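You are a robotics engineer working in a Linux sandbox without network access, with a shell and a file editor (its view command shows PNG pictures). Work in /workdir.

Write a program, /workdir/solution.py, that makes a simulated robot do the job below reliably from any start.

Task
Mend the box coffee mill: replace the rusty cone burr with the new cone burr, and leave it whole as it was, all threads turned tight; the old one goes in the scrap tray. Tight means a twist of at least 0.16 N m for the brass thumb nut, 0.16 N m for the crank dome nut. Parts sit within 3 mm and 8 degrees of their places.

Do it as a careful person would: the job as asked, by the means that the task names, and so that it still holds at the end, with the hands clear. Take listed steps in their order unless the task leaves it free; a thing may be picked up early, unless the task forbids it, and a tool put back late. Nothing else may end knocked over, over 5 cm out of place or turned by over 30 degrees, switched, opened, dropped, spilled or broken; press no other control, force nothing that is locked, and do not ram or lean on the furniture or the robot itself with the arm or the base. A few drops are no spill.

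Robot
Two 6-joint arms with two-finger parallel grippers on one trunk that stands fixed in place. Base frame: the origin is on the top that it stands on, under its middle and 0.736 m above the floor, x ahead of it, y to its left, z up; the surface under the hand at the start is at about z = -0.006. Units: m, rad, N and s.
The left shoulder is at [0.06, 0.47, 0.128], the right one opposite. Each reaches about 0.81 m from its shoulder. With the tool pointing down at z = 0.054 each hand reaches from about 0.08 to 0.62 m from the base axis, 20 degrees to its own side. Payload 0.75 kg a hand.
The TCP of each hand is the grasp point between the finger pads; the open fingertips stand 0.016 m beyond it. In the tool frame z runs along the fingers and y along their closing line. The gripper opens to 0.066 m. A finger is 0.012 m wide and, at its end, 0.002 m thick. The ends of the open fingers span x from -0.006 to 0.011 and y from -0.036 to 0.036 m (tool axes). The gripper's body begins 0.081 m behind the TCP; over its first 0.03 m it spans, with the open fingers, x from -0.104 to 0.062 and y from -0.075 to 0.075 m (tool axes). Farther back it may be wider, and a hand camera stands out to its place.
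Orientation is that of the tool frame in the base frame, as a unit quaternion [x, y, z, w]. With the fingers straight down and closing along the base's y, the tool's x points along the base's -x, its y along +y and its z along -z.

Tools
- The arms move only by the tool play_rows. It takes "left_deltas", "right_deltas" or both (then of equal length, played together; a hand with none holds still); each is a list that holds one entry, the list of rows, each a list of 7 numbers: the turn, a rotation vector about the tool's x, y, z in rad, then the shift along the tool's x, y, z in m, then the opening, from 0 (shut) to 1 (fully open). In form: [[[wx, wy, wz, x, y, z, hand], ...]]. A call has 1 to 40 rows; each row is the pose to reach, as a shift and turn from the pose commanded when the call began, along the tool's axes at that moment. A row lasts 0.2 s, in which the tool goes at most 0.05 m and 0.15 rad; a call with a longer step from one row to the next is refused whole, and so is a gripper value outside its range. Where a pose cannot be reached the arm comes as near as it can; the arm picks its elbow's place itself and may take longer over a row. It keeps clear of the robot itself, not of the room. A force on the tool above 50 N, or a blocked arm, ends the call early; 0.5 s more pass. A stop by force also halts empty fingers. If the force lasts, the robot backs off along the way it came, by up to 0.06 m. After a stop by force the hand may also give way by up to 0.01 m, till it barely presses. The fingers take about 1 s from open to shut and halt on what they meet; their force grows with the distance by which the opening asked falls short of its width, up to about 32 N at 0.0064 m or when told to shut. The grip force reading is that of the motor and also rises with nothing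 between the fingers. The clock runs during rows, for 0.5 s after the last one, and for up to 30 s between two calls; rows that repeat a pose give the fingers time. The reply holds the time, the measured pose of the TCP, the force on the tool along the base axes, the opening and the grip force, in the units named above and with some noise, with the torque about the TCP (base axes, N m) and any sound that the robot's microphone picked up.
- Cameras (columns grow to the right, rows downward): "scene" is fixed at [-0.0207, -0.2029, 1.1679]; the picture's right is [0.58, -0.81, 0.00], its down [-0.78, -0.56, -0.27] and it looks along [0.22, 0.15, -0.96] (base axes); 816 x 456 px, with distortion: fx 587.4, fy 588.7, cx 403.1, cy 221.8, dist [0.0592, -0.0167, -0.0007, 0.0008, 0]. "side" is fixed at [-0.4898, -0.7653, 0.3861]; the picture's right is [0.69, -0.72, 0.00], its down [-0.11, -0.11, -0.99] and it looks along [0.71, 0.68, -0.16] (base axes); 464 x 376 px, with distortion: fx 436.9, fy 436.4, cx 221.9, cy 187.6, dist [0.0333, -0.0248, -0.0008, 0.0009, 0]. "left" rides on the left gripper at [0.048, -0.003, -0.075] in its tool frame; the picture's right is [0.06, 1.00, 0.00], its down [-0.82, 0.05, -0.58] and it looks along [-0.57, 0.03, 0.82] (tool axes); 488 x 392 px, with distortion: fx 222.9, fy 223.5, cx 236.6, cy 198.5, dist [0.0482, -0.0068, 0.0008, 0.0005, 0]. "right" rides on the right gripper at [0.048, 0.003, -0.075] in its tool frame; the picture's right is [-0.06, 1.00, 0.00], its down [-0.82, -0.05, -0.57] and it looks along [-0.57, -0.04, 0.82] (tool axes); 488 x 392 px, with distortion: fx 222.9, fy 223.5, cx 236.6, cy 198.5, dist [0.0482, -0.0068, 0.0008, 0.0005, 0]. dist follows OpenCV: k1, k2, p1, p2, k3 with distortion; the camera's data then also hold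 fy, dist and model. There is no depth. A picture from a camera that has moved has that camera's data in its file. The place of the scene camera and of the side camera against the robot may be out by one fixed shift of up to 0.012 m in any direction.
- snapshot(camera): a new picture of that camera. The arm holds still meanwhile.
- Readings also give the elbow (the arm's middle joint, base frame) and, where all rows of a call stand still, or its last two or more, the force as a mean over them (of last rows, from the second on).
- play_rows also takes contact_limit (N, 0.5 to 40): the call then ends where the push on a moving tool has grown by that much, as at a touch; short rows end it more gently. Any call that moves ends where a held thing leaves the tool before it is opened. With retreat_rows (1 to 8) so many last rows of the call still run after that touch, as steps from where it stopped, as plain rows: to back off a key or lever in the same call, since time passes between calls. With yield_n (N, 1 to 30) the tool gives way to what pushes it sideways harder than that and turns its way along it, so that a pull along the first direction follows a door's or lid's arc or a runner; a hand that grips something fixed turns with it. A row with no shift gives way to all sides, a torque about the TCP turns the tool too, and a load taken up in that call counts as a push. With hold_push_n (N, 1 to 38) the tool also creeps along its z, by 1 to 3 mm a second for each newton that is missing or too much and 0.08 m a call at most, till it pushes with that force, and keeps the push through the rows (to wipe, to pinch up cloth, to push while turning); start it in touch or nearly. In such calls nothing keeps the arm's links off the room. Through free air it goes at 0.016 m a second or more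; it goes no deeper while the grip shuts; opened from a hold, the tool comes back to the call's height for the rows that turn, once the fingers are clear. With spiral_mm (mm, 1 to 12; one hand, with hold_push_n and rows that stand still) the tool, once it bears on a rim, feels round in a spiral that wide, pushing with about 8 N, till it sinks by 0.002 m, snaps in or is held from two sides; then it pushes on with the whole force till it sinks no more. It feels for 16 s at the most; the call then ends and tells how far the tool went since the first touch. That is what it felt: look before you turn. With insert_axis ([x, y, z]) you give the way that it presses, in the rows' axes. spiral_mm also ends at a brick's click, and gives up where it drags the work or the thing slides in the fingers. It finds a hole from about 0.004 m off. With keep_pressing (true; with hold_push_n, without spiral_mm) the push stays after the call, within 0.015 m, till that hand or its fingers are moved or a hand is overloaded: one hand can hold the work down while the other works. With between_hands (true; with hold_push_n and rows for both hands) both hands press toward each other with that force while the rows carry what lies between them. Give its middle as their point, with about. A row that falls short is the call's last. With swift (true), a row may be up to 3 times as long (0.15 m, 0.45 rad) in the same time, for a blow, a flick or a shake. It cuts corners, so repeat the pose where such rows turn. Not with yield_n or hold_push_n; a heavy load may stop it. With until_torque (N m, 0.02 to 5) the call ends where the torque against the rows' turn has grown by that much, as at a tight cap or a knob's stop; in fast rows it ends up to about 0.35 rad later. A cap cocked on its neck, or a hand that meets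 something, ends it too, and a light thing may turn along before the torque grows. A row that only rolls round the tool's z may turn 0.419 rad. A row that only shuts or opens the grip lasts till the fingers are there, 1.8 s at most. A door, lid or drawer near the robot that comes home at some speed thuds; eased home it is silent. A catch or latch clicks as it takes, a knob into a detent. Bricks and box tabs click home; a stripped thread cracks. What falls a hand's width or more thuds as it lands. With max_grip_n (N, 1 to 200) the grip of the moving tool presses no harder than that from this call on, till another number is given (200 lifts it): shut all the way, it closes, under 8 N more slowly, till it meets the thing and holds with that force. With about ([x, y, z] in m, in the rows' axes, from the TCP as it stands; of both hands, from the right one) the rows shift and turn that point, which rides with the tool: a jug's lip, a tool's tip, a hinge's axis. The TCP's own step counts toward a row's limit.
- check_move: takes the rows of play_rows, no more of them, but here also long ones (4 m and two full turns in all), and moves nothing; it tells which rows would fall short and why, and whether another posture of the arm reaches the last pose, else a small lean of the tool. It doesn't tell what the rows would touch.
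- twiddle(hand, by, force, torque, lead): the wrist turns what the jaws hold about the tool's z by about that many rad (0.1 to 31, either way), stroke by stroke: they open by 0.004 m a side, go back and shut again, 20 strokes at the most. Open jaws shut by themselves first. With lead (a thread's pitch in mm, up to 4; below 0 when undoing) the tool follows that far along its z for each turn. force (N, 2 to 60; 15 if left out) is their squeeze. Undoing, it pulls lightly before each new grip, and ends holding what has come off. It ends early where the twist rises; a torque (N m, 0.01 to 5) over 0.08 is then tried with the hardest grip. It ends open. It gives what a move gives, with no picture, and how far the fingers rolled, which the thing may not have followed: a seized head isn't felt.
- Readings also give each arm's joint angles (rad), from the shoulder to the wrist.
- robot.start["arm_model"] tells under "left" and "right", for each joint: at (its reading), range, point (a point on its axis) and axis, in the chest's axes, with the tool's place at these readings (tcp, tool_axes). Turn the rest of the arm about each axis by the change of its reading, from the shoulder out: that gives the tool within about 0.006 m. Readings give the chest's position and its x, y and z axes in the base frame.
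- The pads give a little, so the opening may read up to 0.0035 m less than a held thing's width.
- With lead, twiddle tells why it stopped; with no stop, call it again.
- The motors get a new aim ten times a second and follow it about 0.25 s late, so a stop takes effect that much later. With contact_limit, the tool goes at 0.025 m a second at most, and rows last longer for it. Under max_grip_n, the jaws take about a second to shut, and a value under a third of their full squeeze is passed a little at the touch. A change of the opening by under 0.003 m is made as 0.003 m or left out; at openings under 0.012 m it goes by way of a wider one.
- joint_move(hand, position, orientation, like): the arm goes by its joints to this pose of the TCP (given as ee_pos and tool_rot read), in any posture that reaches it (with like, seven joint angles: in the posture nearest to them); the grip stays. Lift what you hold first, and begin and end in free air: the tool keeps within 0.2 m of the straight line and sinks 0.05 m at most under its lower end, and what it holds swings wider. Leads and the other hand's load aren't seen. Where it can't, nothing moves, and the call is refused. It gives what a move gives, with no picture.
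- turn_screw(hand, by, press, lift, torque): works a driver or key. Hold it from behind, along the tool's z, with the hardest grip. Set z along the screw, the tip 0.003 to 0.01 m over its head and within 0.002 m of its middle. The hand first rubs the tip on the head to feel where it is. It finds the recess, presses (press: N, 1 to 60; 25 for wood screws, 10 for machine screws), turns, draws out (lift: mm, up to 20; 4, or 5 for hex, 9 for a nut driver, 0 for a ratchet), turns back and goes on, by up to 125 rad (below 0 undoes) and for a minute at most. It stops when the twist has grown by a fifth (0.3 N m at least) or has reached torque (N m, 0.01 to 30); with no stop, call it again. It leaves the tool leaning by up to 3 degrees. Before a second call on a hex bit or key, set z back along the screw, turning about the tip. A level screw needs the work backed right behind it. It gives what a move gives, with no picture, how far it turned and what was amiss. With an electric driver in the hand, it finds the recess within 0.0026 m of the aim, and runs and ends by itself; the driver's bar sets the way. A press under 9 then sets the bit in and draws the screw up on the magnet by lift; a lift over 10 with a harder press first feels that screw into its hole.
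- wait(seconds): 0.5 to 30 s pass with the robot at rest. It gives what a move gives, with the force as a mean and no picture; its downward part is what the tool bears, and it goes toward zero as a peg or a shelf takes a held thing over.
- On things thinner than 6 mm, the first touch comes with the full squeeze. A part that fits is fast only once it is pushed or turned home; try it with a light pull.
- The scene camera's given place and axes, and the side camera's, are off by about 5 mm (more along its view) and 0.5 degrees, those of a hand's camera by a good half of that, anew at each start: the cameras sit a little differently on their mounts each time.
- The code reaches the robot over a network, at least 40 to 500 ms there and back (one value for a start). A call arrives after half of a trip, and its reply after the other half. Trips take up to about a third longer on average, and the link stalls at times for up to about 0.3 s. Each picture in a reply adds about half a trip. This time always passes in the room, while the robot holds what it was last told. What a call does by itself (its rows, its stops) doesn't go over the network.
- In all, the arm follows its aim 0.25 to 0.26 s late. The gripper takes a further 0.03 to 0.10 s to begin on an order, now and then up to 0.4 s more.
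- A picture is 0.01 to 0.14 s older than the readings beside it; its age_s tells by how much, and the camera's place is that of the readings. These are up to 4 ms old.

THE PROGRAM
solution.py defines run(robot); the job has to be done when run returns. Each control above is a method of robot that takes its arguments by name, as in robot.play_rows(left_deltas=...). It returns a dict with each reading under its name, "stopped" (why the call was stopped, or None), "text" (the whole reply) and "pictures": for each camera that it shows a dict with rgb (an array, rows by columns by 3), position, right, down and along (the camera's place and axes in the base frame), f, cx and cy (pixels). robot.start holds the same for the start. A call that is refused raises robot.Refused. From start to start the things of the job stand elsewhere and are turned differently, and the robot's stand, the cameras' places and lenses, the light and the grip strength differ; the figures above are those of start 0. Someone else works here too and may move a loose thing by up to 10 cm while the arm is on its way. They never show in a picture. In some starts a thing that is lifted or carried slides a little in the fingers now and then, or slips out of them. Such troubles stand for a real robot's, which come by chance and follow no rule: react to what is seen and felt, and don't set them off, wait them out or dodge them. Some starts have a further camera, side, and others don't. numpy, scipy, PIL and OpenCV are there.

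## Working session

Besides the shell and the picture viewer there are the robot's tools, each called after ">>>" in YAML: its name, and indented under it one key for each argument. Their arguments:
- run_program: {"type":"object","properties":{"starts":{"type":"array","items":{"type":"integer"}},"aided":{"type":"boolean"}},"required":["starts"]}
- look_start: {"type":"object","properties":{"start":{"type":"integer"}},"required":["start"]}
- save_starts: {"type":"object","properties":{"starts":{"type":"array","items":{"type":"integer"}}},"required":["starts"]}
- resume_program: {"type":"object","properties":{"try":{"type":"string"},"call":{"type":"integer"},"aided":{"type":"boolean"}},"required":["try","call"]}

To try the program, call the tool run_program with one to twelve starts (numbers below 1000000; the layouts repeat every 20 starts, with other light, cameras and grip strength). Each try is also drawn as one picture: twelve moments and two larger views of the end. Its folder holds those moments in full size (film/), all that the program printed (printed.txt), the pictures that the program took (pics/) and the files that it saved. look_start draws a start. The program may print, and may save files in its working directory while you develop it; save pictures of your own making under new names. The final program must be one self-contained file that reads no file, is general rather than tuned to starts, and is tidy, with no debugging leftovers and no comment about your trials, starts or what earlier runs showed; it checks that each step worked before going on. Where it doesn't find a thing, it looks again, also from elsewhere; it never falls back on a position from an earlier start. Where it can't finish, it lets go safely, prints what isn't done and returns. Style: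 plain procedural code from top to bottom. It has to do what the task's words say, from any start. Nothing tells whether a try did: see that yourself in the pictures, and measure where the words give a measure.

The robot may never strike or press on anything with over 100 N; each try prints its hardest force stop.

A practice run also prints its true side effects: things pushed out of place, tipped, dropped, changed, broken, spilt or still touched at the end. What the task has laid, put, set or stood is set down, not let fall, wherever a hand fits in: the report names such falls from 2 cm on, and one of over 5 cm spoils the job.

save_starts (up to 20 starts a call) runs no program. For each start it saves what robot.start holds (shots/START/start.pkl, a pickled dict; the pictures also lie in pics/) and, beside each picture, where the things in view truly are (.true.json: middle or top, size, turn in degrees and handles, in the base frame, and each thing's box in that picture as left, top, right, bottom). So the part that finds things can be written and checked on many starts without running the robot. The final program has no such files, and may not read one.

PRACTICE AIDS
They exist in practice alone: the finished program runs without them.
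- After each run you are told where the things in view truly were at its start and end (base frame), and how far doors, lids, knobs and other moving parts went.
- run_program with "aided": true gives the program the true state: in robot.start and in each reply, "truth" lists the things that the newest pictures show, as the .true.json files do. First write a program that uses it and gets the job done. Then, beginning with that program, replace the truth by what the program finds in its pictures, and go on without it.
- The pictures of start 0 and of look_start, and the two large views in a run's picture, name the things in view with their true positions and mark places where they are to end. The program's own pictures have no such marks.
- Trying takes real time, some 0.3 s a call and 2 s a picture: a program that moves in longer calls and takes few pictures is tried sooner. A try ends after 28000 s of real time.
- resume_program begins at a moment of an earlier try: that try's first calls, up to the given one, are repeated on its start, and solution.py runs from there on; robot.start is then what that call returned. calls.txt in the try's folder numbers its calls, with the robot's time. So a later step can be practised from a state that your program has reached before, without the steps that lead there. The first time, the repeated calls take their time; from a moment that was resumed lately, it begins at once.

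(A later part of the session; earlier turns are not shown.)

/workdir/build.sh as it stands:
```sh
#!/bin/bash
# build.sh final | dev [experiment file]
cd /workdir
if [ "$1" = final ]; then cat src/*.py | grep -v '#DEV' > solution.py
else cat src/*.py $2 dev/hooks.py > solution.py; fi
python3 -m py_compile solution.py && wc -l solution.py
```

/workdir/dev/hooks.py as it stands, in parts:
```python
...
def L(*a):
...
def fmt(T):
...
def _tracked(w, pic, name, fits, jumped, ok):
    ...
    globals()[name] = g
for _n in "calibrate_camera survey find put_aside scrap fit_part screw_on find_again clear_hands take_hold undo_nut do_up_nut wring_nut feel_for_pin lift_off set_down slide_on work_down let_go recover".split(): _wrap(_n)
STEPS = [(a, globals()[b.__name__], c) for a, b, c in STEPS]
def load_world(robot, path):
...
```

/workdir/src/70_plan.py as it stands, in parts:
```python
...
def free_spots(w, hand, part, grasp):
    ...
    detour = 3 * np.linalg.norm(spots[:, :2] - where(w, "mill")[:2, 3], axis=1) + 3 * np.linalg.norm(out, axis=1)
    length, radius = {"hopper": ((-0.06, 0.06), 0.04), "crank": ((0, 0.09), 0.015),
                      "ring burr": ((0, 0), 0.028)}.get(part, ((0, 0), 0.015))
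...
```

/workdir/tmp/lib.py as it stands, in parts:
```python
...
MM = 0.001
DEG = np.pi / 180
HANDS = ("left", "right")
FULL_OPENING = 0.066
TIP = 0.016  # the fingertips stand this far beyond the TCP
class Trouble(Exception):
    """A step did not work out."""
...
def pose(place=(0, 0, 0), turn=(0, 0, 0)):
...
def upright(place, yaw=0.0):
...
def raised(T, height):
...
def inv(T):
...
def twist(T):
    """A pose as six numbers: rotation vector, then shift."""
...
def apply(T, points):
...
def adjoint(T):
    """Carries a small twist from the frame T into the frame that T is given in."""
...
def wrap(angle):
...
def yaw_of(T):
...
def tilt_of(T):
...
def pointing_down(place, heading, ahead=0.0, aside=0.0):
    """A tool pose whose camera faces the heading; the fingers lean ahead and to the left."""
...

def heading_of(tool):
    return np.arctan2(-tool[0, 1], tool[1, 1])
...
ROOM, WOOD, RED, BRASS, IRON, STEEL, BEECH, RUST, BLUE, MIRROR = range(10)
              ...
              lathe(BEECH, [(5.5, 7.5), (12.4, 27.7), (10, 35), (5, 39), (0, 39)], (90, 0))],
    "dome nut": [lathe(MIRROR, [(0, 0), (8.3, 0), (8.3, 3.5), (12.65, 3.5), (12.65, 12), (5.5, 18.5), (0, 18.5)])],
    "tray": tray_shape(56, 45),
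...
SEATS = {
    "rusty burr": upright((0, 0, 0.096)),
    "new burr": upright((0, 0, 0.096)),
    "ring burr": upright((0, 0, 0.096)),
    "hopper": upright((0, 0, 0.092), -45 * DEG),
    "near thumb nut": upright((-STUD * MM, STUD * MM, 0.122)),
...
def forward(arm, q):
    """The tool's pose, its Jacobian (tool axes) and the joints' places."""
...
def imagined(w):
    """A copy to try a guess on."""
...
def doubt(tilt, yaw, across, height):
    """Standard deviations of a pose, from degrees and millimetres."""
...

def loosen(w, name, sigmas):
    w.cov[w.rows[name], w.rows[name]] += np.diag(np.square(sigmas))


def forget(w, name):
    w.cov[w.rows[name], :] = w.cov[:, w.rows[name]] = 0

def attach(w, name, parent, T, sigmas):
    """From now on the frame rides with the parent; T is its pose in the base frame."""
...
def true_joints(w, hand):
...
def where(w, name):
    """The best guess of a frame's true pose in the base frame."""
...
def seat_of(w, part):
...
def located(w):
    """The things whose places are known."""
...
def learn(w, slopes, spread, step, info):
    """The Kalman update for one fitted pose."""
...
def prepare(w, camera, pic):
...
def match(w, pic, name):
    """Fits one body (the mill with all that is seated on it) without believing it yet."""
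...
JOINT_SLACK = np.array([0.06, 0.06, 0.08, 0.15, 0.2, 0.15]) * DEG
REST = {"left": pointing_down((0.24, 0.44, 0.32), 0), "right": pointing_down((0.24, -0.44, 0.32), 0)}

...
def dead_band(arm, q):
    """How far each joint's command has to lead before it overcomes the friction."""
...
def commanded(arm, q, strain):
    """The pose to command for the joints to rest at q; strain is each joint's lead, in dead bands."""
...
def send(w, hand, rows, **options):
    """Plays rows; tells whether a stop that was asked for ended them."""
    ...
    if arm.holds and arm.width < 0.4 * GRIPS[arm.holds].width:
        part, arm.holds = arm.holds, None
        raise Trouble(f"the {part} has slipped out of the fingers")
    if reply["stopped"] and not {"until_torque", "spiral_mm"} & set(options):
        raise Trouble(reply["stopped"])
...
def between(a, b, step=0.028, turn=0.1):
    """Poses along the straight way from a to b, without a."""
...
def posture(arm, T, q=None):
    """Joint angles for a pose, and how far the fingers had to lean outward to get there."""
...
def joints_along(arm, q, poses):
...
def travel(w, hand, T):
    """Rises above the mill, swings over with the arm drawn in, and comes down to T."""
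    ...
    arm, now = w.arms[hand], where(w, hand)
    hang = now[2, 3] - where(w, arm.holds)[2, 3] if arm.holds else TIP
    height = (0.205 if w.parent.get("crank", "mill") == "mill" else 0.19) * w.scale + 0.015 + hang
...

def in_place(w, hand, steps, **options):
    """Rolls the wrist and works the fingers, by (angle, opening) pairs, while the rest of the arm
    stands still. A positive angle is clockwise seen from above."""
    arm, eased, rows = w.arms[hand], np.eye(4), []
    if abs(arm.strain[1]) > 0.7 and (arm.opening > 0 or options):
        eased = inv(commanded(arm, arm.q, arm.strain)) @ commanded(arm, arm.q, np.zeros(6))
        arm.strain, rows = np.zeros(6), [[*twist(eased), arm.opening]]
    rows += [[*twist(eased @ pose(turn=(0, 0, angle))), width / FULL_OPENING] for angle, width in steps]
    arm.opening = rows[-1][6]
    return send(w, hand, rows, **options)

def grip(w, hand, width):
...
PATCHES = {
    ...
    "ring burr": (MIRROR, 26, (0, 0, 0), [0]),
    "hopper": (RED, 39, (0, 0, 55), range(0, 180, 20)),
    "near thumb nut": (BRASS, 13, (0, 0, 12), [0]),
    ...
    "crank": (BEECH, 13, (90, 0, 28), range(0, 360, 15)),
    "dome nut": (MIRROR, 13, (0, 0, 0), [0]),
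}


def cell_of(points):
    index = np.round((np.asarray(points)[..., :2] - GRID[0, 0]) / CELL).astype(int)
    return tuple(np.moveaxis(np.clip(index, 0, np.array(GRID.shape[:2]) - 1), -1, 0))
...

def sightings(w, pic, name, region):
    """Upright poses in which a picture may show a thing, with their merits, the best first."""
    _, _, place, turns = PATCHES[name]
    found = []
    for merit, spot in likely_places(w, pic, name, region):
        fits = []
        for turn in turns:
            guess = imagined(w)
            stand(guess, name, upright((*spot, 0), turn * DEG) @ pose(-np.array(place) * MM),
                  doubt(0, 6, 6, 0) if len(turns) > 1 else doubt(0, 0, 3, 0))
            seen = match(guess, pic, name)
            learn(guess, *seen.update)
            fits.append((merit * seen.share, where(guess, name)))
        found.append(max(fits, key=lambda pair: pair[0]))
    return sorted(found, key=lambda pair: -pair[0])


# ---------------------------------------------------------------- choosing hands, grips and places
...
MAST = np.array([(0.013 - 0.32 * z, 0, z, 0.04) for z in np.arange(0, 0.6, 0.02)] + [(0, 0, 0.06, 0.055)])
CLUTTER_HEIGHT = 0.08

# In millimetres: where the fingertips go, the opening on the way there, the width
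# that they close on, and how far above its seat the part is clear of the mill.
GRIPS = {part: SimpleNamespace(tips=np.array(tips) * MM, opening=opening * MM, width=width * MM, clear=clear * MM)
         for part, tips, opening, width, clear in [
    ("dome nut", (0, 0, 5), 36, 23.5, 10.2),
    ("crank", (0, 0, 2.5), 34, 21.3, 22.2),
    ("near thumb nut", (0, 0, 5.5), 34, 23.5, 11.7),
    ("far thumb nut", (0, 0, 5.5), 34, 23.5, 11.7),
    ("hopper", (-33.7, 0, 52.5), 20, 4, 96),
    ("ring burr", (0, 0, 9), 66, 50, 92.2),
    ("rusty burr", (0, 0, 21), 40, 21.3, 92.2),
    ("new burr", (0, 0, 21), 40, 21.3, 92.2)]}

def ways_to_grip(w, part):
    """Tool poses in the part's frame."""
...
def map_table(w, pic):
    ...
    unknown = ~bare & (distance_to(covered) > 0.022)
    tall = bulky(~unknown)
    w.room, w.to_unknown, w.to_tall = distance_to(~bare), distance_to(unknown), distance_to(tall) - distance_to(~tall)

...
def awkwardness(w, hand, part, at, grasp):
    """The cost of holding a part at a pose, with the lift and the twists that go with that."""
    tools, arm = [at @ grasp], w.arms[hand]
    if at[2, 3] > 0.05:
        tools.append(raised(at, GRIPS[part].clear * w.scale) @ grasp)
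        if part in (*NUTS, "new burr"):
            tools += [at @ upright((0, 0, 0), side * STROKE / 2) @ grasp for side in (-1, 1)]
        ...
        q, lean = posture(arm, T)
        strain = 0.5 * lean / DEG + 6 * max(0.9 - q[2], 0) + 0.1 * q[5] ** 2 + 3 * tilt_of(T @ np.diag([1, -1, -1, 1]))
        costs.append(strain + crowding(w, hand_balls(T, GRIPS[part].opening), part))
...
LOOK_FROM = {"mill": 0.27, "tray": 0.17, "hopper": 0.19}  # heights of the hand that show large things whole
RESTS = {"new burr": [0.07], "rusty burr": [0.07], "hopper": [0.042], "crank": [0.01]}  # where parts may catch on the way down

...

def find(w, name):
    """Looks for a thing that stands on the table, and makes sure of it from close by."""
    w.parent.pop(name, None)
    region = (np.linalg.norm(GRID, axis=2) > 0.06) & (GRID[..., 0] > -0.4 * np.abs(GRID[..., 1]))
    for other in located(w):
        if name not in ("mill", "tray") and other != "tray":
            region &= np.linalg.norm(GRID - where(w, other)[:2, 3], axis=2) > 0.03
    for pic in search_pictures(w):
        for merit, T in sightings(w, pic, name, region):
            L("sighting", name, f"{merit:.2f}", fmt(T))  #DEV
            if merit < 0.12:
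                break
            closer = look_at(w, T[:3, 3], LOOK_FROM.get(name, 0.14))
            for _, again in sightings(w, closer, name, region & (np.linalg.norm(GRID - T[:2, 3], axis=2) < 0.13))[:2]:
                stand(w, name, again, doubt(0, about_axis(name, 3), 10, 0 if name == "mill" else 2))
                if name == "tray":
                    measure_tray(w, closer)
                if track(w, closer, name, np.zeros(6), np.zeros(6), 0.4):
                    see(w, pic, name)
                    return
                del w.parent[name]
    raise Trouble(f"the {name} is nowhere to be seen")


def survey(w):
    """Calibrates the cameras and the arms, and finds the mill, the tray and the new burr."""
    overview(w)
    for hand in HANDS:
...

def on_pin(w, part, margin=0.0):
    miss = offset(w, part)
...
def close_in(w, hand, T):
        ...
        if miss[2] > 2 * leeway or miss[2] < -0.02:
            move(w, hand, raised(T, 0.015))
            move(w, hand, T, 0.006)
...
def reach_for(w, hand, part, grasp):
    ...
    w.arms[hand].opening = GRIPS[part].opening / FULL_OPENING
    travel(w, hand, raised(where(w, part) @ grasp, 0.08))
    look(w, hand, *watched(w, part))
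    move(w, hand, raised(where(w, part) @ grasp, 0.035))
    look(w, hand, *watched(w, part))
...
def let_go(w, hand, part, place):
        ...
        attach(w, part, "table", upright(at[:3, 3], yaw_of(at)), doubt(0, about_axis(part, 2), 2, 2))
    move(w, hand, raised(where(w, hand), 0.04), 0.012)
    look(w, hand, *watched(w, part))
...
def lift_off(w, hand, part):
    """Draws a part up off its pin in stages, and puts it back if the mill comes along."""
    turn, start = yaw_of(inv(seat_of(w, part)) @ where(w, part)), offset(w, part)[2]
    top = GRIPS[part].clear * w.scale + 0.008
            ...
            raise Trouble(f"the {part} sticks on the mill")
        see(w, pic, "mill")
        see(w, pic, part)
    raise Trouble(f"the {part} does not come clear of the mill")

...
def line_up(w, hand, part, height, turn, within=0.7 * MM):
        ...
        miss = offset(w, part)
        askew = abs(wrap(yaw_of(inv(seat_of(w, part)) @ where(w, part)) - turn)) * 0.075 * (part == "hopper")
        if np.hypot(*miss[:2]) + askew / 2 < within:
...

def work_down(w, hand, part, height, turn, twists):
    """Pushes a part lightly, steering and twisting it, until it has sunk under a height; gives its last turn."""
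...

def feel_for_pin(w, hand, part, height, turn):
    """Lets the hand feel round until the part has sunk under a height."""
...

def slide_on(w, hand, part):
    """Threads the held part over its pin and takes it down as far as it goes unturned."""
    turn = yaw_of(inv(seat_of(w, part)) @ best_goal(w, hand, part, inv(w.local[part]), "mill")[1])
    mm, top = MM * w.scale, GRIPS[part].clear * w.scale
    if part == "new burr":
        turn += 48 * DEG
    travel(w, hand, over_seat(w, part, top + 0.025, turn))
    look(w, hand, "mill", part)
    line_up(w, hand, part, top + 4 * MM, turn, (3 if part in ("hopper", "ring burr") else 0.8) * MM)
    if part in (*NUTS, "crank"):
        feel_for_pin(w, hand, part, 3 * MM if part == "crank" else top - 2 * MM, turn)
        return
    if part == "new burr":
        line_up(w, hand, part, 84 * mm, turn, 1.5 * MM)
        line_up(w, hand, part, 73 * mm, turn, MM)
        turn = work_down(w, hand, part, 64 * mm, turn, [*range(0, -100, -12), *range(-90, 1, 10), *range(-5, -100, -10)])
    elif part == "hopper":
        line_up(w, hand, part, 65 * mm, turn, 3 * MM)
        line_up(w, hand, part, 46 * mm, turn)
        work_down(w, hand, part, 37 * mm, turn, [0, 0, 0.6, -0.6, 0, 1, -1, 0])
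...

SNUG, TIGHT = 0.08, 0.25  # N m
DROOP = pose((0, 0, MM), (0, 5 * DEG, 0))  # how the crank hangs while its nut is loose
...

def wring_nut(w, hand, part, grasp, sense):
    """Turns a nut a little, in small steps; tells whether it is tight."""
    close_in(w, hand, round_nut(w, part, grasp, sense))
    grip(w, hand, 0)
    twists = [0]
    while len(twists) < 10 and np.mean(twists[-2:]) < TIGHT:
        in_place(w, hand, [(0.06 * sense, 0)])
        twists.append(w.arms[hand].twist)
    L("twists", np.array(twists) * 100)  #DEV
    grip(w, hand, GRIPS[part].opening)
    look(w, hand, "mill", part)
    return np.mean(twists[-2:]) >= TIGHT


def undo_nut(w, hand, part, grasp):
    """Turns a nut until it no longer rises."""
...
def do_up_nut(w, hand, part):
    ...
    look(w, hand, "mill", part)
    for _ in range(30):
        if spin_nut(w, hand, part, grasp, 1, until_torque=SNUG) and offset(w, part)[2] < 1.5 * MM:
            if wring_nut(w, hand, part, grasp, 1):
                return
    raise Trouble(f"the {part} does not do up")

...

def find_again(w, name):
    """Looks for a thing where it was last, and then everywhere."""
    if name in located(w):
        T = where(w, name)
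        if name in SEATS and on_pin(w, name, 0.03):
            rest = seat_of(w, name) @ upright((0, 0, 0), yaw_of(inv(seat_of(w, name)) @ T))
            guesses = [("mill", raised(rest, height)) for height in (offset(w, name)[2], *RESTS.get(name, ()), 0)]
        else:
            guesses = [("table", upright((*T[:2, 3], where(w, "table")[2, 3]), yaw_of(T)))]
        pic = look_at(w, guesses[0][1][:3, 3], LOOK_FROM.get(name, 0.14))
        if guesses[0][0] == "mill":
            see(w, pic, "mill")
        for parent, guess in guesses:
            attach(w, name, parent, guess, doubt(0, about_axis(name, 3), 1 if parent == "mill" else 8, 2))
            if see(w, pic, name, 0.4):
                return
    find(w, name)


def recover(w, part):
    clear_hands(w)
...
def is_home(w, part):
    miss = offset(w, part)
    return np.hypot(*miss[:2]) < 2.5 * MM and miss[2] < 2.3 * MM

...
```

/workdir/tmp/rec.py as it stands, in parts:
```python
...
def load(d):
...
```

View /workdir/tmp/m.jpg

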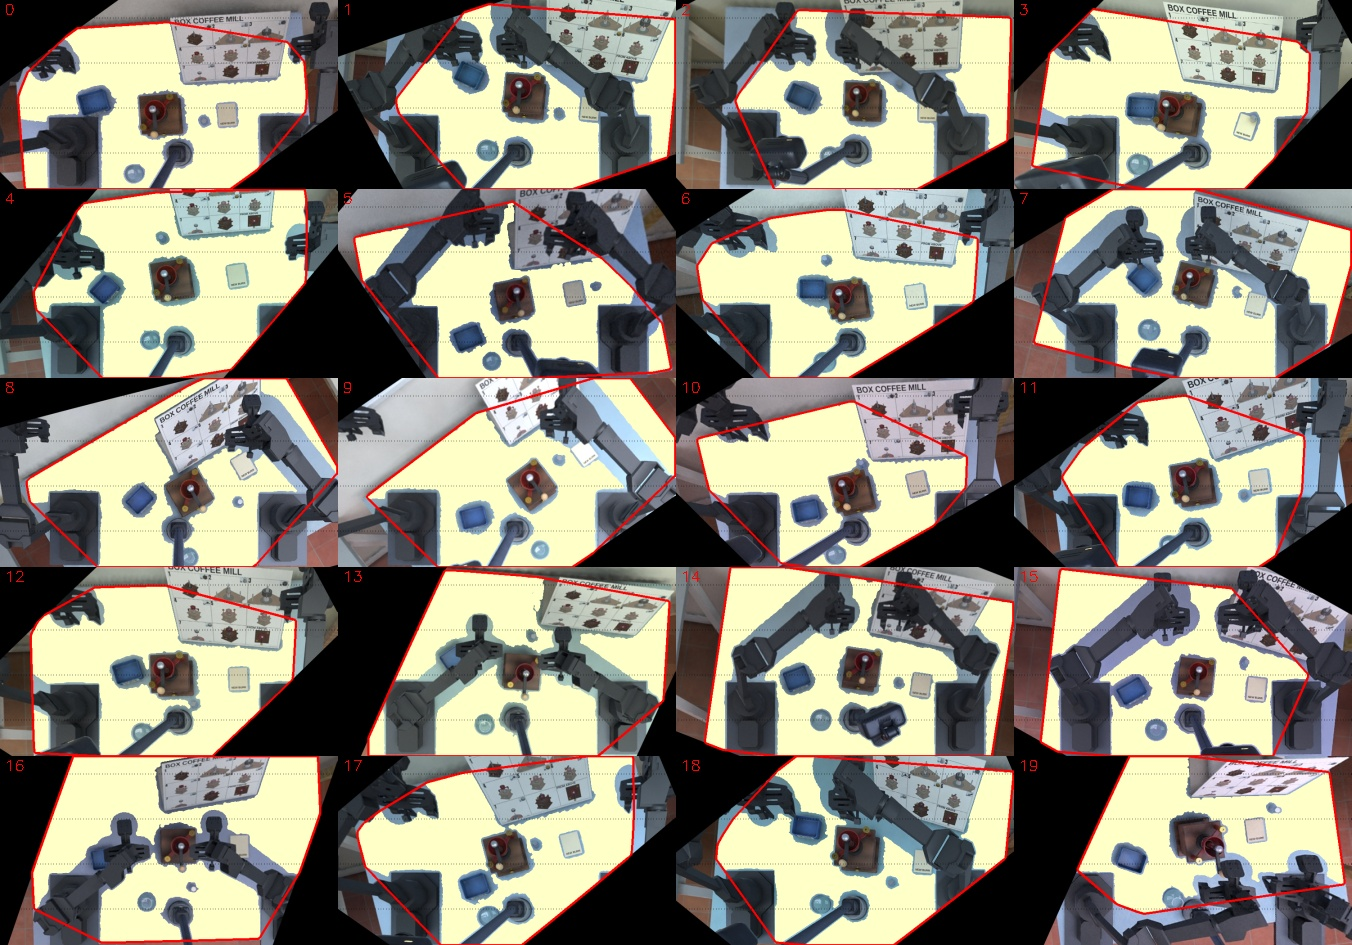

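```bash
cd /workdir/tmp && cat > t1.py <<E
from sv import *
ims=[]
for k in range(20):
    w,pic,T,st=start(k)
    print(k,np.array(st['left_ee_pos'])*100,np.array(st['right_ee_pos'])*100,np.array(T['box coffee mill']['centre'][:2])*100, 'side' in st['pictures'],end=' | ')
    if k in (8,9,3):
        row=[]
        for c in ('scene','left','side'):
            im=st['pictures'][c]['rgb'][...,::-1] if c in st['pictures'] else np.zeros((300,370,3),np.uint8)
            row.append(cv2.resize(im,(536 if c=='scene' else 370,300),interpolation=cv2.INTER_AREA))
        ims.append(np.hstack(row))
cv2.imwrite('m.jpg',np.vstack(ims))
E
python3 t1.py
```

```text
0 [27.3 31.6 32.8] [ 30.  -47.   32.5] [16.5  6.6] True | 1 [26.8 10.8 32.9] [ 27.  -10.4  32.8] [23.6 -3.7] True | 2 [26.4 11.6 32.9] [ 26.9 -10.4  30.6] [21.  -3.9] True | 3 [27.6 22.1 31.9] [ 30.  -47.   32.5] [17.   5.9] True | 4 [27.2 22.6 32.1] [ 30.  -47.   32.5] [27.2  1.8] True | 5 [30.6 17.7 31.2] [ 26.7 -10.9  31.2] [18.3  2.4] True | 6 [28.3 21.1 31.5] [ 30.  -47.   32.5] [17.6  0. ] True | 7 [25.8 12.9 31. ] [27.2 -9.7 30.9] [24.7 -0.1] True | 8 [30.1 47.  32.5] [ 28.1 -21.4  32.2] [16.  -4.5] True | 9 [29.3 41.2 32.5] [ 29.1 -20.   31.4] [18.7 -7.3] True | 10 [27.3 22.5 31.8] [ 30.1 -47.   32.5] [15.8 -0.2] True | 11 [26.9 10.6 32.6] [ 30.  -47.   32.4] [20.7 -0.2] True | 12 [29.3 19.8 32.9] [ 30.1 -47.   32.4] [19.1  1.5] True | 13 [30.6 17.9 31.7] [27.1 -9.9 31.6] [21.6 -1.4] True | 14 [26.  12.4 31.2] [27.1 -9.9 31.2] [20.7 -1.7] True | 15 [26.3 12.  31. ] [ 26.7 -11.   30.9] [17.7 -1.2] True | 16 [27.3 22.6 31.4] [28.1 -6.5 31.4] [29.9  1.5] True | 17 [28.4 21.  31.3] [ 30.1 -47.   32.5] [23.5  4.2] True | 18 [26.3 11.9 33.2] [ 25.3 -14.   33.2] [24.  -2.7] True | 19 [26.4 11.8 32.6] [27.3 -9.5 32.6] [33.4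  0.7] True | 
```

View /workdir/tmp/m.jpg

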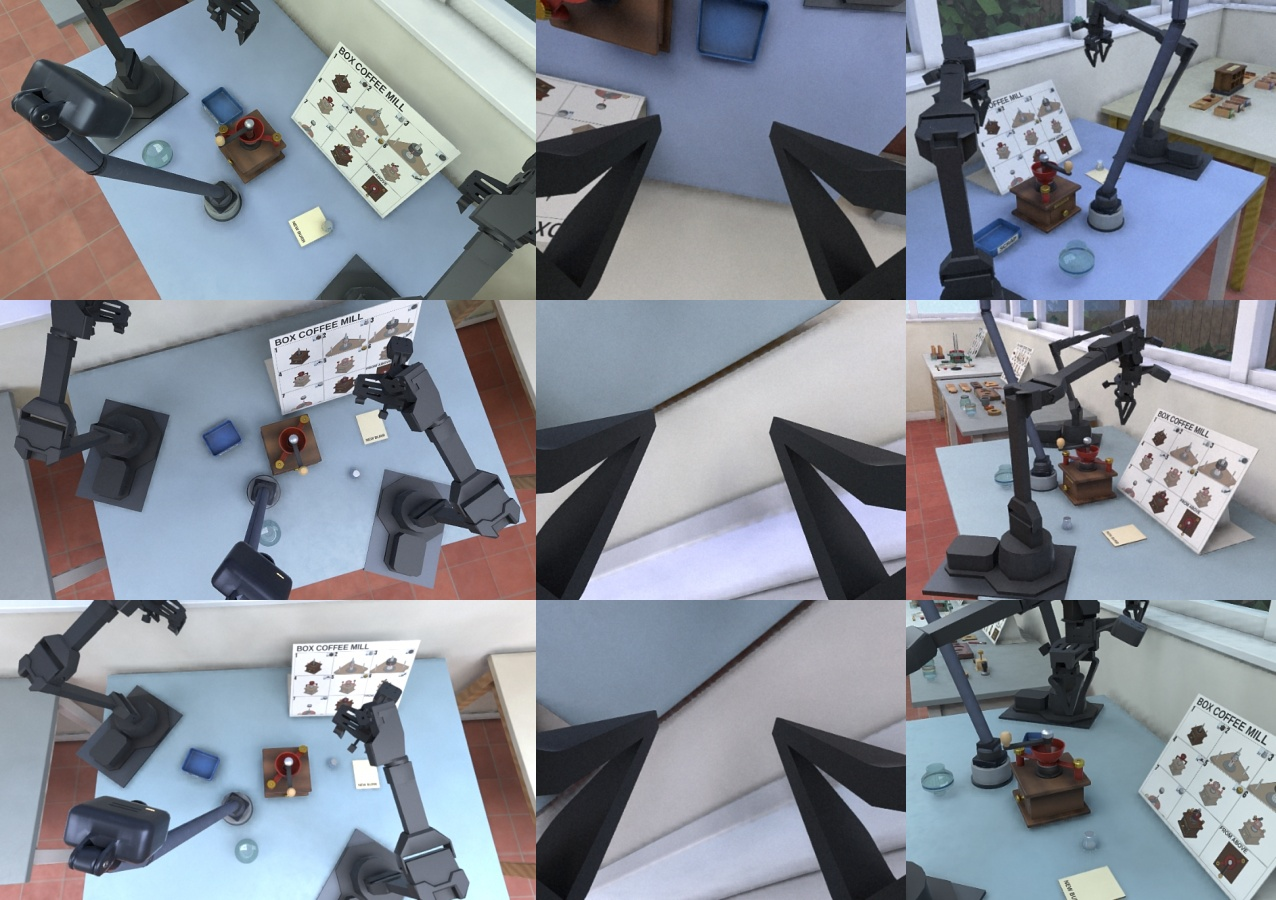

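```bash
cd /workdir && cp -r src tmp/src_028 && grep -h " NO " runs/02[78]*/log.txt | awk '{for(i=1;i<=NF;i++) if($i=="chi"){print $5,$(i-1)}}' | sort | awk '{a[$1]=a[$1]" "$2} END{for(k in a) print k,substr(a[k],length(a[k])>70?length(a[k])-70:1)}'; grep -h "^\[515 .* NO\|^\[376 .* NO" runs/028_start[02]/log.txt | cut -c1-80
cd tmp && cat > ed.py <<'E'
from sub import *
sub('20_',"(12.65, 3.5), (12.65, 12), (5.5, 18.5), (0, 18.5)]","(12.65, 3.5), (12.65, 12), (0, 18.5)]")
put('loosen','''
def loosen(w, name, sigmas):
    """Adds doubt along a frame's own axes or, for a thing on the table, along the table's."""
    axes = np.kron(np.eye(2), w.local[name][:3, :3]) if w.parent.get(name) == "table" else np.eye(6)
    w.cov[w.rows[name], w.rows[name]] += axes.T @ np.diag(np.square(sigmas)) @ axes
''')
put('track','''
def track(w, pic, name, creep, jump, least=0.22):
    """Measures a body that has most likely stayed within creep, but may have jumped."""
    fits = []
    for sigmas in (creep, jump):
        guess = imagined(w)
        loosen(guess, name, sigmas)
        fits.append(match(guess, pic, name))
    jumped = fits[1].share > max(fits[0].share + 0.08, 0.28)
    found = fits[int(jumped)]
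    if found.share >= least:
        loosen(w, name, jump if jumped else creep)
        learn(w, *found.update)
    _tracked(w, pic, name, fits, jumped, found.share >= least)  #DEV
    return found.share >= least
''')
sub('50_','''REST = {''','''BEARING = 1.6  # the shoulder's lead, in dead bands, with which the hand sinks 3 mm or bears down with 2 N
REST = {''')
sub('50_','''        part, arm.holds = arm.holds, None
''','''        part, arm.holds = arm.holds, None
        attach(w, part, "table", where(w, part), np.zeros(6))
''')
put('play','''
def play(w, hand, joints, bearing=False):
    """Takes the arm through true joint angles, allowing for its errors and friction."""
    arm, before, strain = w.arms[hand], true_joints(w, hand), np.zeros(6)
    error, aims = before - arm.q, [commanded(arm, arm.q, arm.strain)]
    for q in joints:
        strain, before = np.clip(strain + (q - before) / 0.004, -1, 1), q
        if bearing:
            strain[1] = BEARING
        aims += between(aims[-1], commanded(arm, q - error, strain), 0.048, 0.14)
    for first in range(0, len(aims) - 1, 40):
        arm.strain = strain.copy()
        send(w, hand, [[*twist(inv(aims[first]) @ T), arm.opening] for T in aims[first + 1:first + 41]])
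    if bearing:
        sunk = (arm.q + error - before) / dead_band(arm, arm.q)
        arm.strain[1] = max(arm.strain[1] - sunk[1], 1)
''')
put('move','''
def move(w, hand, T, step=0.028):
    play(w, hand, joints_along(w.arms[hand], true_joints(w, hand), between(where(w, hand), T, step)))


def drawn_back(T, distance):
    """A tool pose drawn back upward or, if the fingers lean a lot, along them."""
    return raised(T, distance) if lean_of(T) < 27 * DEG else T @ pose((0, 0, -distance))
''')
sub('10_','''def heading_of(tool):''','''def lean_of(tool):
    return np.pi - tilt_of(tool)


def heading_of(tool):''')
sub('50_','''    hang = now[2, 3] - where(w, arm.holds)[2, 3] if arm.holds else TIP''','''    hang = max(-end[2, :3] @ w.local[arm.holds][:3, 3] for end in (now, T)) if arm.holds else TIP''')
put('nudge','''
def nudge(w, hand, T, point, level=1.5 * MM, bearing=False):
    """Brings a point (tool axes) to where it would be with the tool at T, if possible by the wrist alone."""
    q = true_joints(w, hand)
    now, slopes, _ = forward(w.arms[hand], q)
    carry = adjoint(pose(-apply(now, point)) @ now)
    slopes, miss = carry @ slopes, np.r_[(carry @ twist(inv(now) @ T))[:3], apply(T, point) - apply(now, point)]
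    joints, aims = ([3, 4, 5], [2, 3, 4]) if abs(miss[5]) < level else ([1, 3, 4, 5], [2, 3, 4, 5])
    step = np.zeros(6)
    step[joints] = np.linalg.solve(slopes[np.ix_(aims, joints)], miss[aims])
    if bearing:
        play(w, hand, q + np.linspace(np.zeros(6), step, int(abs(step[5]) / 0.035) + 2), bearing=True)
    elif np.hypot(*(miss - slopes @ step)[:2]) > 1.2 * DEG or np.abs(step[:5]).max() > 0.05:
        play(w, hand, [posture(w.arms[hand], T, q)[0]])
    else:
        play(w, hand, [q + step])
''')
put('in_place','''
def in_place(w, hand, steps, **options):
    """Rolls the wrist and works the fingers, by (angle, opening) pairs, while the rest of the arm
    is eased and stands still. A positive angle is clockwise seen from above."""
    arm = w.arms[hand]
    if abs(arm.strain[1]) > 0.7 and (arm.opening > 0 or options):
        play(w, hand, [true_joints(w, hand)])
    arm.opening = steps[-1][1] / FULL_OPENING
    return send(w, hand, [[0, 0, angle, 0, 0, 0, width / FULL_OPENING] for angle, width in steps], **options)
''')
# lying hopper
sub('60_','''"hopper": (RED, 39, (0, 0, 55), range(0, 180, 20)),''','''"hopper": (RED, 39, (0, 0, 47), range(0, 180, 15)),''')
sub('60_','''    "dome nut": (MIRROR, 13, (0, 0, 0), [0]),
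}
''','''    "dome nut": (MIRROR, 13, (0, 0, 0), [0]),
}

# The top-heavy hopper falls over easily, and then lies like this.
FALLEN = {"hopper": [pose((0, 0, 8 * MM), (side * 60 * DEG, 0, 0)) for side in (-1, 1)]}
''')
put('stand','''
def ways_to_rest(name):
    return [np.eye(4), *FALLEN.get(name, [])]


def stand(w, name, T, sigmas):
    """Notes that a thing rests on the table, under the pose T and as like it as may be."""
    way = max(ways_to_rest(name), key=lambda way: way[2, :3] @ T[2, :3])
    attach(w, name, "table", upright((*T[:2, 3], where(w, "table")[2, 3]), yaw_of(T)) @ way, sigmas)
''')
put('sightings','''
def sightings(w, pic, name, region):
    """Poses in which a picture may show a thing on the table, with their merits, the best first."""
    _, _, place, turns = PATCHES[name]
    found = []
    for merit, spot in likely_places(w, pic, name, region):
        fits = []
        for T in [upright((0, 0, 0), turn * DEG) @ way for turn in turns for way in ways_to_rest(name)]:
            guess = imagined(w)
            stand(guess, name, pose((*spot, 0)) @ T @ pose(-np.array(place) * MM),
                  doubt(0, 6, 6, 0) if len(turns) > 1 else doubt(0, 0, 3, 0))
            seen = match(guess, pic, name)
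            learn(guess, *seen.update)
            fits.append((merit * seen.share, where(guess, name)))
        found.append(max(fits, key=lambda pair: pair[0]))
    return sorted(found, key=lambda pair: -pair[0])
''')
sub('70_','''# In millimetres: where the fingertips go, the opening''','''# In millimetres: the middle of the grip, the opening''')
sub('70_','''# that they close on,''','''# that the fingers close on,''')
sub('70_','''tips=np.array(tips) * MM''','''at=np.array(at) * MM''')
sub('70_','''for part, tips, opening''','''for part, at, opening''')
for a,b,n in [("(0, 0, 5), 36","(0, 0, 9), 36",1),("(0, 0, 2.5), 34","(0, 0, 6.5), 34",1),("(0, 0, 5.5), 34","(0, 0, 9.5), 34",2),("(-33.7, 0, 52.5)","(-34.6, 0, 56.4)",1),("(0, 0, 9), 66","(0, 0, 13), 66",1),("(0, 0, 21), 40","(0, 0, 25), 40",2)]: sub('70_',a,b,n)
sub('70_','CLUTTER_HEIGHT = 0.08\n','CLUTTER_HEIGHT = 0.08\nOVERHANG = 0.08  # how far a sill or a shelf may stand out over the table\n')
put('ways_to_grip','''
def has_fallen_over(w, part):
    return tilt_of(where(w, part)) > 45 * DEG


def ways_to_grip(w, part):
    """Tool poses in the part's frame."""
    sides = {"hopper": [(-90, 13), (90, -13)], "crank": [(0, 0), (180, 0)]}.get(part, [(0, 0)])
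    leans = [30, -30] if has_fallen_over(w, part) else [0] if part in (*NUTS, "crank") else [0, 10, -10, 20]
    from_pads = pose((-1.5 * MM, 0, 4 * MM - TIP))
    return [pointing_down(GRIPS[part].at * w.scale, heading * DEG, ahead * DEG, aside * DEG) @ from_pads
            for heading, aside in sides for ahead in leans]
''')
sub('70_','''    tall = bulky(~unknown)
    w.room, w.to_unknown, w.to_tall = distance_to(~bare), distance_to(unknown), distance_to(tall) - distance_to(~tall)''','''    outline = cv2.convexHull(cv2.findNonZero(bare.astype(np.uint8)))
    beyond = cv2.fillConvexPoly(np.zeros(bare.shape, np.uint8), outline, 1) == 0
    tall = bulky(~unknown) | (distance_to(beyond & (GRID[..., 0] > 0.25)) < OVERHANG)
    w.room = np.minimum(distance_to(~bare), distance_to(beyond) - OVERHANG)
    w.to_unknown, w.to_tall = distance_to(unknown), distance_to(tall) - distance_to(~tall)''')
sub('70_','''3 * tilt_of(T @ np.diag([1, -1, -1, 1]))''','''3 * lean_of(T)''')
sub('70_','''    tools, arm = [at @ grasp], w.arms[hand]
''','''    tools, arm = [at @ grasp], w.arms[hand]
    if lean_of(tools[0]) > 45 * DEG:
        return np.inf
''')
sub('80_','''RESTS = {"new burr": [0.07], "rusty burr": [0.07], "hopper": [0.042], "crank": [0.01]}  # where parts may catch on the way down''','''LEDGES = {"new burr": 0.0698, "rusty burr": 0.0698, "hopper": 0.0417, "crank": 0.01}  # where parts may catch on the way down''')
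put('see','''
def see(w, pic, name, least=0.22):
    """Measures a thing, allowing for the ways in which it may have moved."""
    if w.parent[name] == "table":
        creep, jump = doubt(0, about_axis(name, 0.7), 1, 0), doubt(0, about_axis(name, 8), 8, 0)
    elif w.parent[name] in HANDS:
        creep, jump = doubt(0.2, about_axis(name, 0.3), 0.15, 0.15), doubt(6, about_axis(name, 4), 3, 3)
        if "burr" in name and on_pin(w, name):
            jump = doubt(0.5, 0, 1.5, 3)
    else:
        creep, jump = doubt(0, 0, 0, 0.7), doubt(0, 0, 0, 4) if name in NUTS else doubt(6, about_axis(name, 5), 2, 4)
    return track(w, pic, name, creep, jump, least)
''')
put('find','''
def find(w, name):
    """Looks for a thing on the table, and makes sure of it from close by."""
    last_yaw = yaw_of(where(w, name)) if name in ("mill", "hopper") and name in located(w) else None
    w.parent.pop(name, None)
    region = (np.linalg.norm(GRID, axis=2) > 0.06) & (GRID[..., 0] > -0.4 * np.abs(GRID[..., 1]))
    for other in located(w):
        if name not in ("mill", "tray") and other != "tray":
            region &= np.linalg.norm(GRID - where(w, other)[:2, 3], axis=2) > 0.03
    for pic in search_pictures(w):
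        for merit, T in sightings(w, pic, name, region):
            L("sighting", name, f"{merit:.2f}", fmt(T))  #DEV
            if merit < 0.1:
                break
            closer = look_at(w, T[:3, 3], LOOK_FROM.get(name, 0.14))
            for _, again in sightings(w, closer, name, region & (np.linalg.norm(GRID - T[:2, 3], axis=2) < 0.13))[:2]:
                if last_yaw is not None and np.cos(yaw_of(again) - last_yaw) < 0:
                    again = again @ upright((0, 0, 0), np.pi)  # it looks the same both ways round
                stand(w, name, again, doubt(0, about_axis(name, 3), 10, 0 if name == "mill" else 2))
                if name == "tray":
                    measure_tray(w, closer)
                if track(w, closer, name, np.zeros(6), np.zeros(6), 0.4 if name in ("mill", "new burr") else 0.28):
                    see(w, pic, name, 0.3)
                    return
                del w.parent[name]
    raise Trouble(f"the {name} is nowhere to be seen")
''')
sub('80_','''            move(w, hand, raised(T, 0.015))''','''            move(w, hand, drawn_back(T, 0.015))''')
sub('80_','''raised(where(w, part) @ grasp, 0.08)''','''drawn_back(where(w, part) @ grasp, 0.08)''')
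sub('80_','''raised(where(w, part) @ grasp, 0.035)''','''drawn_back(where(w, part) @ grasp, 0.035)''')
sub('80_','''    move(w, hand, raised(where(w, hand), 0.04), 0.012)''','''    move(w, hand, drawn_back(where(w, hand), 0.04), 0.012)''')
sub('80_','''        see(w, pic, "mill")
        see(w, pic, part)
''','''        see(w, pic, "mill")
''')
sub('80_','''def on_pin(''','''def turn_of(w, part):
    return yaw_of(inv(seat_of(w, part)) @ where(w, part))


def on_pin(''')
sub('80_','''turn, start = yaw_of(inv(seat_of(w, part)) @ where(w, part)), offset''','''turn, start = turn_of(w, part), offset''')
sub('80_','''abs(wrap(yaw_of(inv(seat_of(w, part)) @ where(w, part)) - turn))''','''abs(wrap(turn_of(w, part) - turn))''')
put('work_down','''
def work_down(w, hand, part, height, turns):
    """Bears lightly on a part while steering and twisting it; tells whether it has sunk under a height."""
    felt = 0
    for turn in turns:
        if part == "new burr" and abs(felt) > 0.12:
            turn = turn_of(w, part) + np.sign(felt) * 6 * DEG
        nudge(w, hand, over_seat(w, part, offset(w, part)[2], turn), w.local[part][:3, 3], bearing=True)
        felt = w.arms[hand].twist
        look(w, hand, "mill", part)
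        if offset(w, part)[2] < height:
            return True
    return False


def get_past_ledge(w, hand, part, turn):
    """Starts the hopper on its studs, or twists the cone until it drops onto the square; gives its turn then."""
    ledge, square = LEDGES[part] * w.scale, part == "new burr"
    middles = [33, 11, -11, -33, -22, 0, 22, 44, 28, 6, -16, -38] if square else [0] * 4
    twists = [12, 12, 4, -4, -12, -7] if square else [0, 0, 0, 0.5, -0.5, 0]
    for middle in turn + np.array(middles) * DEG:
        line_up(w, hand, part, ledge + 0.015, middle, 1.5 * MM if square else 3 * MM)
        line_up(w, hand, part, ledge + 3.5 * MM, middle)
        if work_down(w, hand, part, ledge - (2 if square else 4) * MM, middle + np.array(twists) * DEG):
            return turn_of(w, part) + 0.6 * w.arms[hand].twist if square else turn
        move(w, hand, raised(where(w, hand), 0.012))
    raise Trouble(f"the {part} does not go on")
''')
put('slide_on','''
def slide_on(w, hand, part):
    """Threads the held part over its pin and takes it down as far as it goes unturned."""
    turn = yaw_of(inv(seat_of(w, part)) @ best_goal(w, hand, part, inv(w.local[part]), "mill")[1])
    top = GRIPS[part].clear * w.scale
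    travel(w, hand, over_seat(w, part, top + 0.025, turn))
    look(w, hand, "mill", part)
    if part in (*NUTS, "crank"):
        feel_for_pin(w, hand, part, turn)
        return
    line_up(w, hand, part, top + 4 * MM, turn, (1.2 if part == "new burr" else 3) * MM)
    if part in LEDGES:
        turn = get_past_ledge(w, hand, part, turn)
    line_up(w, hand, part, (0.018 if part == "hopper" else 0.034) * w.scale, turn, 2 * MM)
    line_up(w, hand, part, 4 * MM, turn, MM)
    work_down(w, hand, part, 1.8 * MM, [turn] * 4)
    if offset(w, part)[2] > 0.015:
        raise Trouble(f"the {part} does not slide down")
''')
put('feel_for_pin','''
def feel_for_pin(w, hand, part, turn):
    """Lets the hand feel round until a nut is on its thread, or the crank on its square."""
    top = GRIPS[part].clear * w.scale
    hover, depth = (top + 8 * MM, 5 * MM) if part == "crank" else (top + 4 * MM, top - 2 * MM)
    height = hover
    for spiral in (3, 3, 4, 4, 5):
        line_up(w, hand, part, height, turn)
        in_place(w, hand, [(0, 0)] * 2, spiral_mm=spiral, **pushing(w, hand, 4))
        look(w, hand, "mill", part)
        miss = offset(w, part)
        if miss[2] > top - 2 * MM or np.hypot(*miss[:2]) > 4 * MM:
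            move(w, hand, raised(where(w, hand), top + 0.02 - miss[2]))
            height = hover
        elif miss[2] > depth:
            height = miss[2] + 4 * MM
        else:
            return
    raise Trouble(f"the {part} does not go on")
''')
sub('80_','SNUG, TIGHT = 0.08, 0.25  # N m','SNUG, TIGHT = 0.08, 0.22  # N m')
put('wring_nut','''
def wring_nut(w, hand, part, grasp, sense):
    """Turns a nut a little, in small steps; gives the twist that it took beyond the wrist's own friction."""
    close_in(w, hand, round_nut(w, part, grasp, sense))
    in_place(w, hand, [(0.06 * sense, GRIPS[part].opening)] * 6)
    friction, twists = w.arms[hand].twist, [0]
    grip(w, hand, 0)
    while len(twists) < 8 and np.mean(twists[-2:]) < TIGHT:
        in_place(w, hand, [(0.06 * sense, 0)] * 6)
        twists.append(w.arms[hand].twist - friction)
    L("twists", round(friction * 100), np.array(twists) * 100)  #DEV
    grip(w, hand, GRIPS[part].opening)
    look(w, hand, "mill", part)
    return np.mean(twists[-2:])
''')
sub('80_','''    for _ in range(30):
        if spin_nut(w, hand, part, grasp, 1, until_torque=SNUG) and offset(w, part)[2] < 1.5 * MM:
            if wring_nut(w, hand, part, grasp, 1):
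                return
''','''    felt = 0
    for _ in range(30):
        stiff = felt > SNUG or spin_nut(w, hand, part, grasp, 1, until_torque=SNUG)
        felt = wring_nut(w, hand, part, grasp, 1) if stiff and offset(w, part)[2] < 2.5 * MM else 0
        if felt >= TIGHT:
            return
''')
put('find_again','''
def find_again(w, name):
    """Looks for a thing where it was last, and then everywhere."""
    if name in located(w):
        T = where(w, name)
        if name in SEATS and on_pin(w, name, 0.03):
            turned = upright((0, 0, 0), turn_of(w, name))
            heights = offset(w, name)[2], LEDGES.get(name, 6 * MM), 0
            pic = look_at(w, raised(seat_of(w, name), heights[0] / 2)[:3, 3], LOOK_FROM.get(name, 0.14))
            see(w, pic, "mill")
            for height in heights:
                attach(w, name, "mill", raised(seat_of(w, name), height) @ turned, doubt(0, about_axis(name, 3), 1, 2))
                if see(w, pic, name, 0.35):
                    return
        else:
            stand(w, name, T, doubt(0, about_axis(name, 3), 8, 0 if name == "mill" else 2))
            if see(w, look_at(w, where(w, name)[:3, 3], LOOK_FROM.get(name, 0.14)), name, 0.35):
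                return
    find(w, name)
''')
sub('90_','''            find_again(w, name)

''','''            find_again(w, name)
        if has_fallen_over(w, part):
            set_down(w, pick_up(w, part, "table"), part, "table")

''')
sub('90_','miss[2] < 2.3 * MM','miss[2] < 3 * MM')
sub('/workdir/dev/hooks.py','work_down let_go','get_past_ledge work_down let_go')
E
python3 ed.py && cat ../src/*.py > lib.py && python3 -c "import lib" && cat rec.py
```

```text
new  0.00 0.15 0.19 0.22 0.33 0.38
hopper 1 0.11 0.11 0.11 0.11 0.11 0.12 0.13 0.13 0.13 0.14 0.15 0.17 0.18 0.25
ring  0.25
far  0.00
tray  0.00 0.15 0.16 0.26 0.38
mill  0.02 0.25 0.30
[376 859s] see l new burr NO JUMP(0.03) 0.15 chi 3.7 [ -0.1  -0.   -0.   12.6 -2
[515 1146s] see l hopper NO  0.10 chi 0.3  [ 67.5 295.7  -4.8] yaw 26.0 lean [0.
[515 1146s] see l hopper NO  0.02 chi 1.9  [118.9 138.8  -4.8] yaw -4.3 lean [0.
[515 1055s] see l hopper NO  0.05 chi 1.0  [532.6 372.9 -15.7] yaw 90.3 lean [0.
import pickle,cv2
def load(d):
    f=open(d+'/rec.pkl','rb');out=[('start',{},pickle.load(f))]
    while True:
        try: out.append(pickle.load(f))
        except Exception: return out
def pic(rec,n):
    (c,p),=rec[n][2]['pictures'].items(); return c,dict(p,rgb=cv2.imdecode(p['rgb'],1))
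```

```bash
cd /workdir/tmp && export OMP_NUM_THREADS=1 && cat > off.py <<'E'
import pickle,time,rec,lib
from lib import *
np.set_printoptions(suppress=True,precision=1,linewidth=200)
lib.L=print; lib.fmt=fmt=lambda T:f"{T[:3,3]*1000} yaw {yaw_of(T)/DEG:.0f} tilt {tilt_of(T)/DEG:.0f}"
lib._tracked=lambda w,pic,name,fits,j,ok: print('  track',name,[round(f.share,2) for f in fits],j,ok,fmt(where(w,name)))
_R={}
def state(run,n):
    d='/workdir/runs/'+run
    if d not in _R: _R[d]=rec.load(d)
    w=SimpleNamespace(**pickle.load(open(f'{d}/st/{n:04d}.pkl','rb'))); c,p=rec.pic(_R[d],n)
    return w,prepare(w,c,p),{t['name']:t for t in _R[d][n][2].get('truth') or []}
E
cat > t2.py <<'E'
from off import *
for run,n in [('028_start0',487),('028_start0',489),('028_start0',494),('028_start2',524),('028_start2',522),('028_start3',516)]:
    w,pic,T=state(run,n); w.parent.pop('hopper',None); t=time.time()
    s=sightings(w,pic,'hopper',np.ones(GRID.shape[:2],bool))
    print(run,n,pic['camera'],f'{time.time()-t:.1f}s',[(round(m,2),fmt(X)) for m,X in s[:2]], (apply(s[0][1],(0,0,.0332*w.scale))-T['bean hopper']['centre'])*1000, T['bean hopper']['yaw'])
    stand(w,'hopper',s[0][1],doubt(0,3,10,2)); see(w,pic,'hopper')
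    if pic['camera'][0]=='s':
        map_table(w,pic); t=time.time(); h,g=choose_grip(w,'hopper','table'); print(fmt(best_goal(w,h,'hopper',g,'table')[1]),lean_of(where(w,'hopper')@g)/DEG,time.time()-t)
E
python3 t2.py
```

```text
028_start0 487 scene camera 6.8s [(np.float64(0.38), '[ 79.1 251.    3.1] yaw 4 tilt 60'), (np.float64(0.06), '[231.2 689.    3.1] yaw 5 tilt 60')] [-0.9  1.5  0.7] 3.0
  track hopper [np.float64(0.66), np.float64(0.66)] False True [ 78.4 251.    3.2] yaw 4 tilt 60
plan hopper table left cost 108.8 other inf heading -93 lean 32 (array([ 0.6, -0.6,  2.9,  0.8,  0.9, -1.5]), np.float64(0.0))
[400.  116.   -4.8] yaw 150 tilt 0 32.45328643457935 0.8264472484588623
028_start0 489 left camera 4.7s [(np.float64(0.33), '[ 78.  249.9   2.9] yaw 4 tilt 60'), (np.float64(0.01), '[152.4 124.   -4.8] yaw 14 tilt 0')] [-1.9  0.4  0.5] 3.0
  track hopper [np.float64(0.61), np.float64(0.61)] False True [ 77.8 250.8   0.6] yaw 3 tilt 60
028_start0 494 right camera 2.1s [(np.float64(0.4), '[ 78.4 253.1   3.1] yaw 3 tilt 60'), (np.float64(0.02), '[170.9  51.5   3.3] yaw 149 tilt 60')] [-1.4  3.6  0.7] 3.0
  track hopper [np.float64(0.57), np.float64(0.57)] False True [ 78.9 251.7   2.9] yaw 3 tilt 60
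028_start2 524 scene camera 1.5s [(np.float64(0.36), '[595.5 363.4  -6.5] yaw 88 tilt 60')] [ 8.8 -4.7 -4.4] 89.0
  track hopper [np.float64(0.56), np.float64(0.56)] False True [597.6 362.7  -7.8] yaw 88 tilt 60
plan hopper table left cost 33.7 other inf heading 171 lean 32 (array([0.1, 0.4, 1.9, 0.6, 0.4, 2.6]), np.float64(0.0))
[384.  180.  -14.7] yaw -90 tilt 0 32.45328643457935 0.934624433517456
028_start2 522 left camera 2.7s [(np.float64(0.33), '[587.8 375.6  -6.6] yaw 89 tilt 60')] [ 1.   7.  -4.6] 89.0
  track hopper [np.float64(0.57), np.float64(0.57)] False True [587.8 376.2  -9. ] yaw 89 tilt 60
028_start3 516 scene camera 4.5s [(np.float64(0.4), '[429.5 555.2   5.4] yaw 18 tilt 60'), (np.float64(0.03), '[286.9 709.4   5.3] yaw 82 tilt 60')] [-3.3  1.6  3.2] 18.0
  track hopper [np.float64(0.61), np.float64(0.61)] False True [428.  557.3   4.4] yaw 19 tilt 60
plan hopper table left cost 61.7 other inf heading -78 lean 32 (array([ 0.2,  0.2,  2.1, -0.7,  1.1, -0.7]), np.float64(0.0))
[416.  180.   -2.6] yaw 0 tilt 0 32.45328643457935 0.8382377624511719
```

```bash
cd /workdir && cat > tmp/mk.sh <<'E'
#!/bin/bash
# mk.sh run call first last [recover]
cat > /workdir/dev/e16.py <<X
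def run(robot):
    w = load_world(robot, "/workdir/runs/$1/st/$(printf %04d $2).pkl")
    if ${5:-0}: attempt(w, recover, STEPS[$3][2])
    for _, step, part in STEPS[$3:$4 + 1]:
        if not attempt(w, step, part): break
X
cd /workdir; ./build.sh dev dev/e16.py
E
chmod +x tmp/mk.sh; sed -i 's/{"hopper": ((-0.06, 0.06), 0.04)/{"hopper": ((-0.05, 0.05), 0.055)/' src/70_plan.py; tmp/mk.sh 028_start0 481 10 12 1
```

```text
1733 solution.py
```

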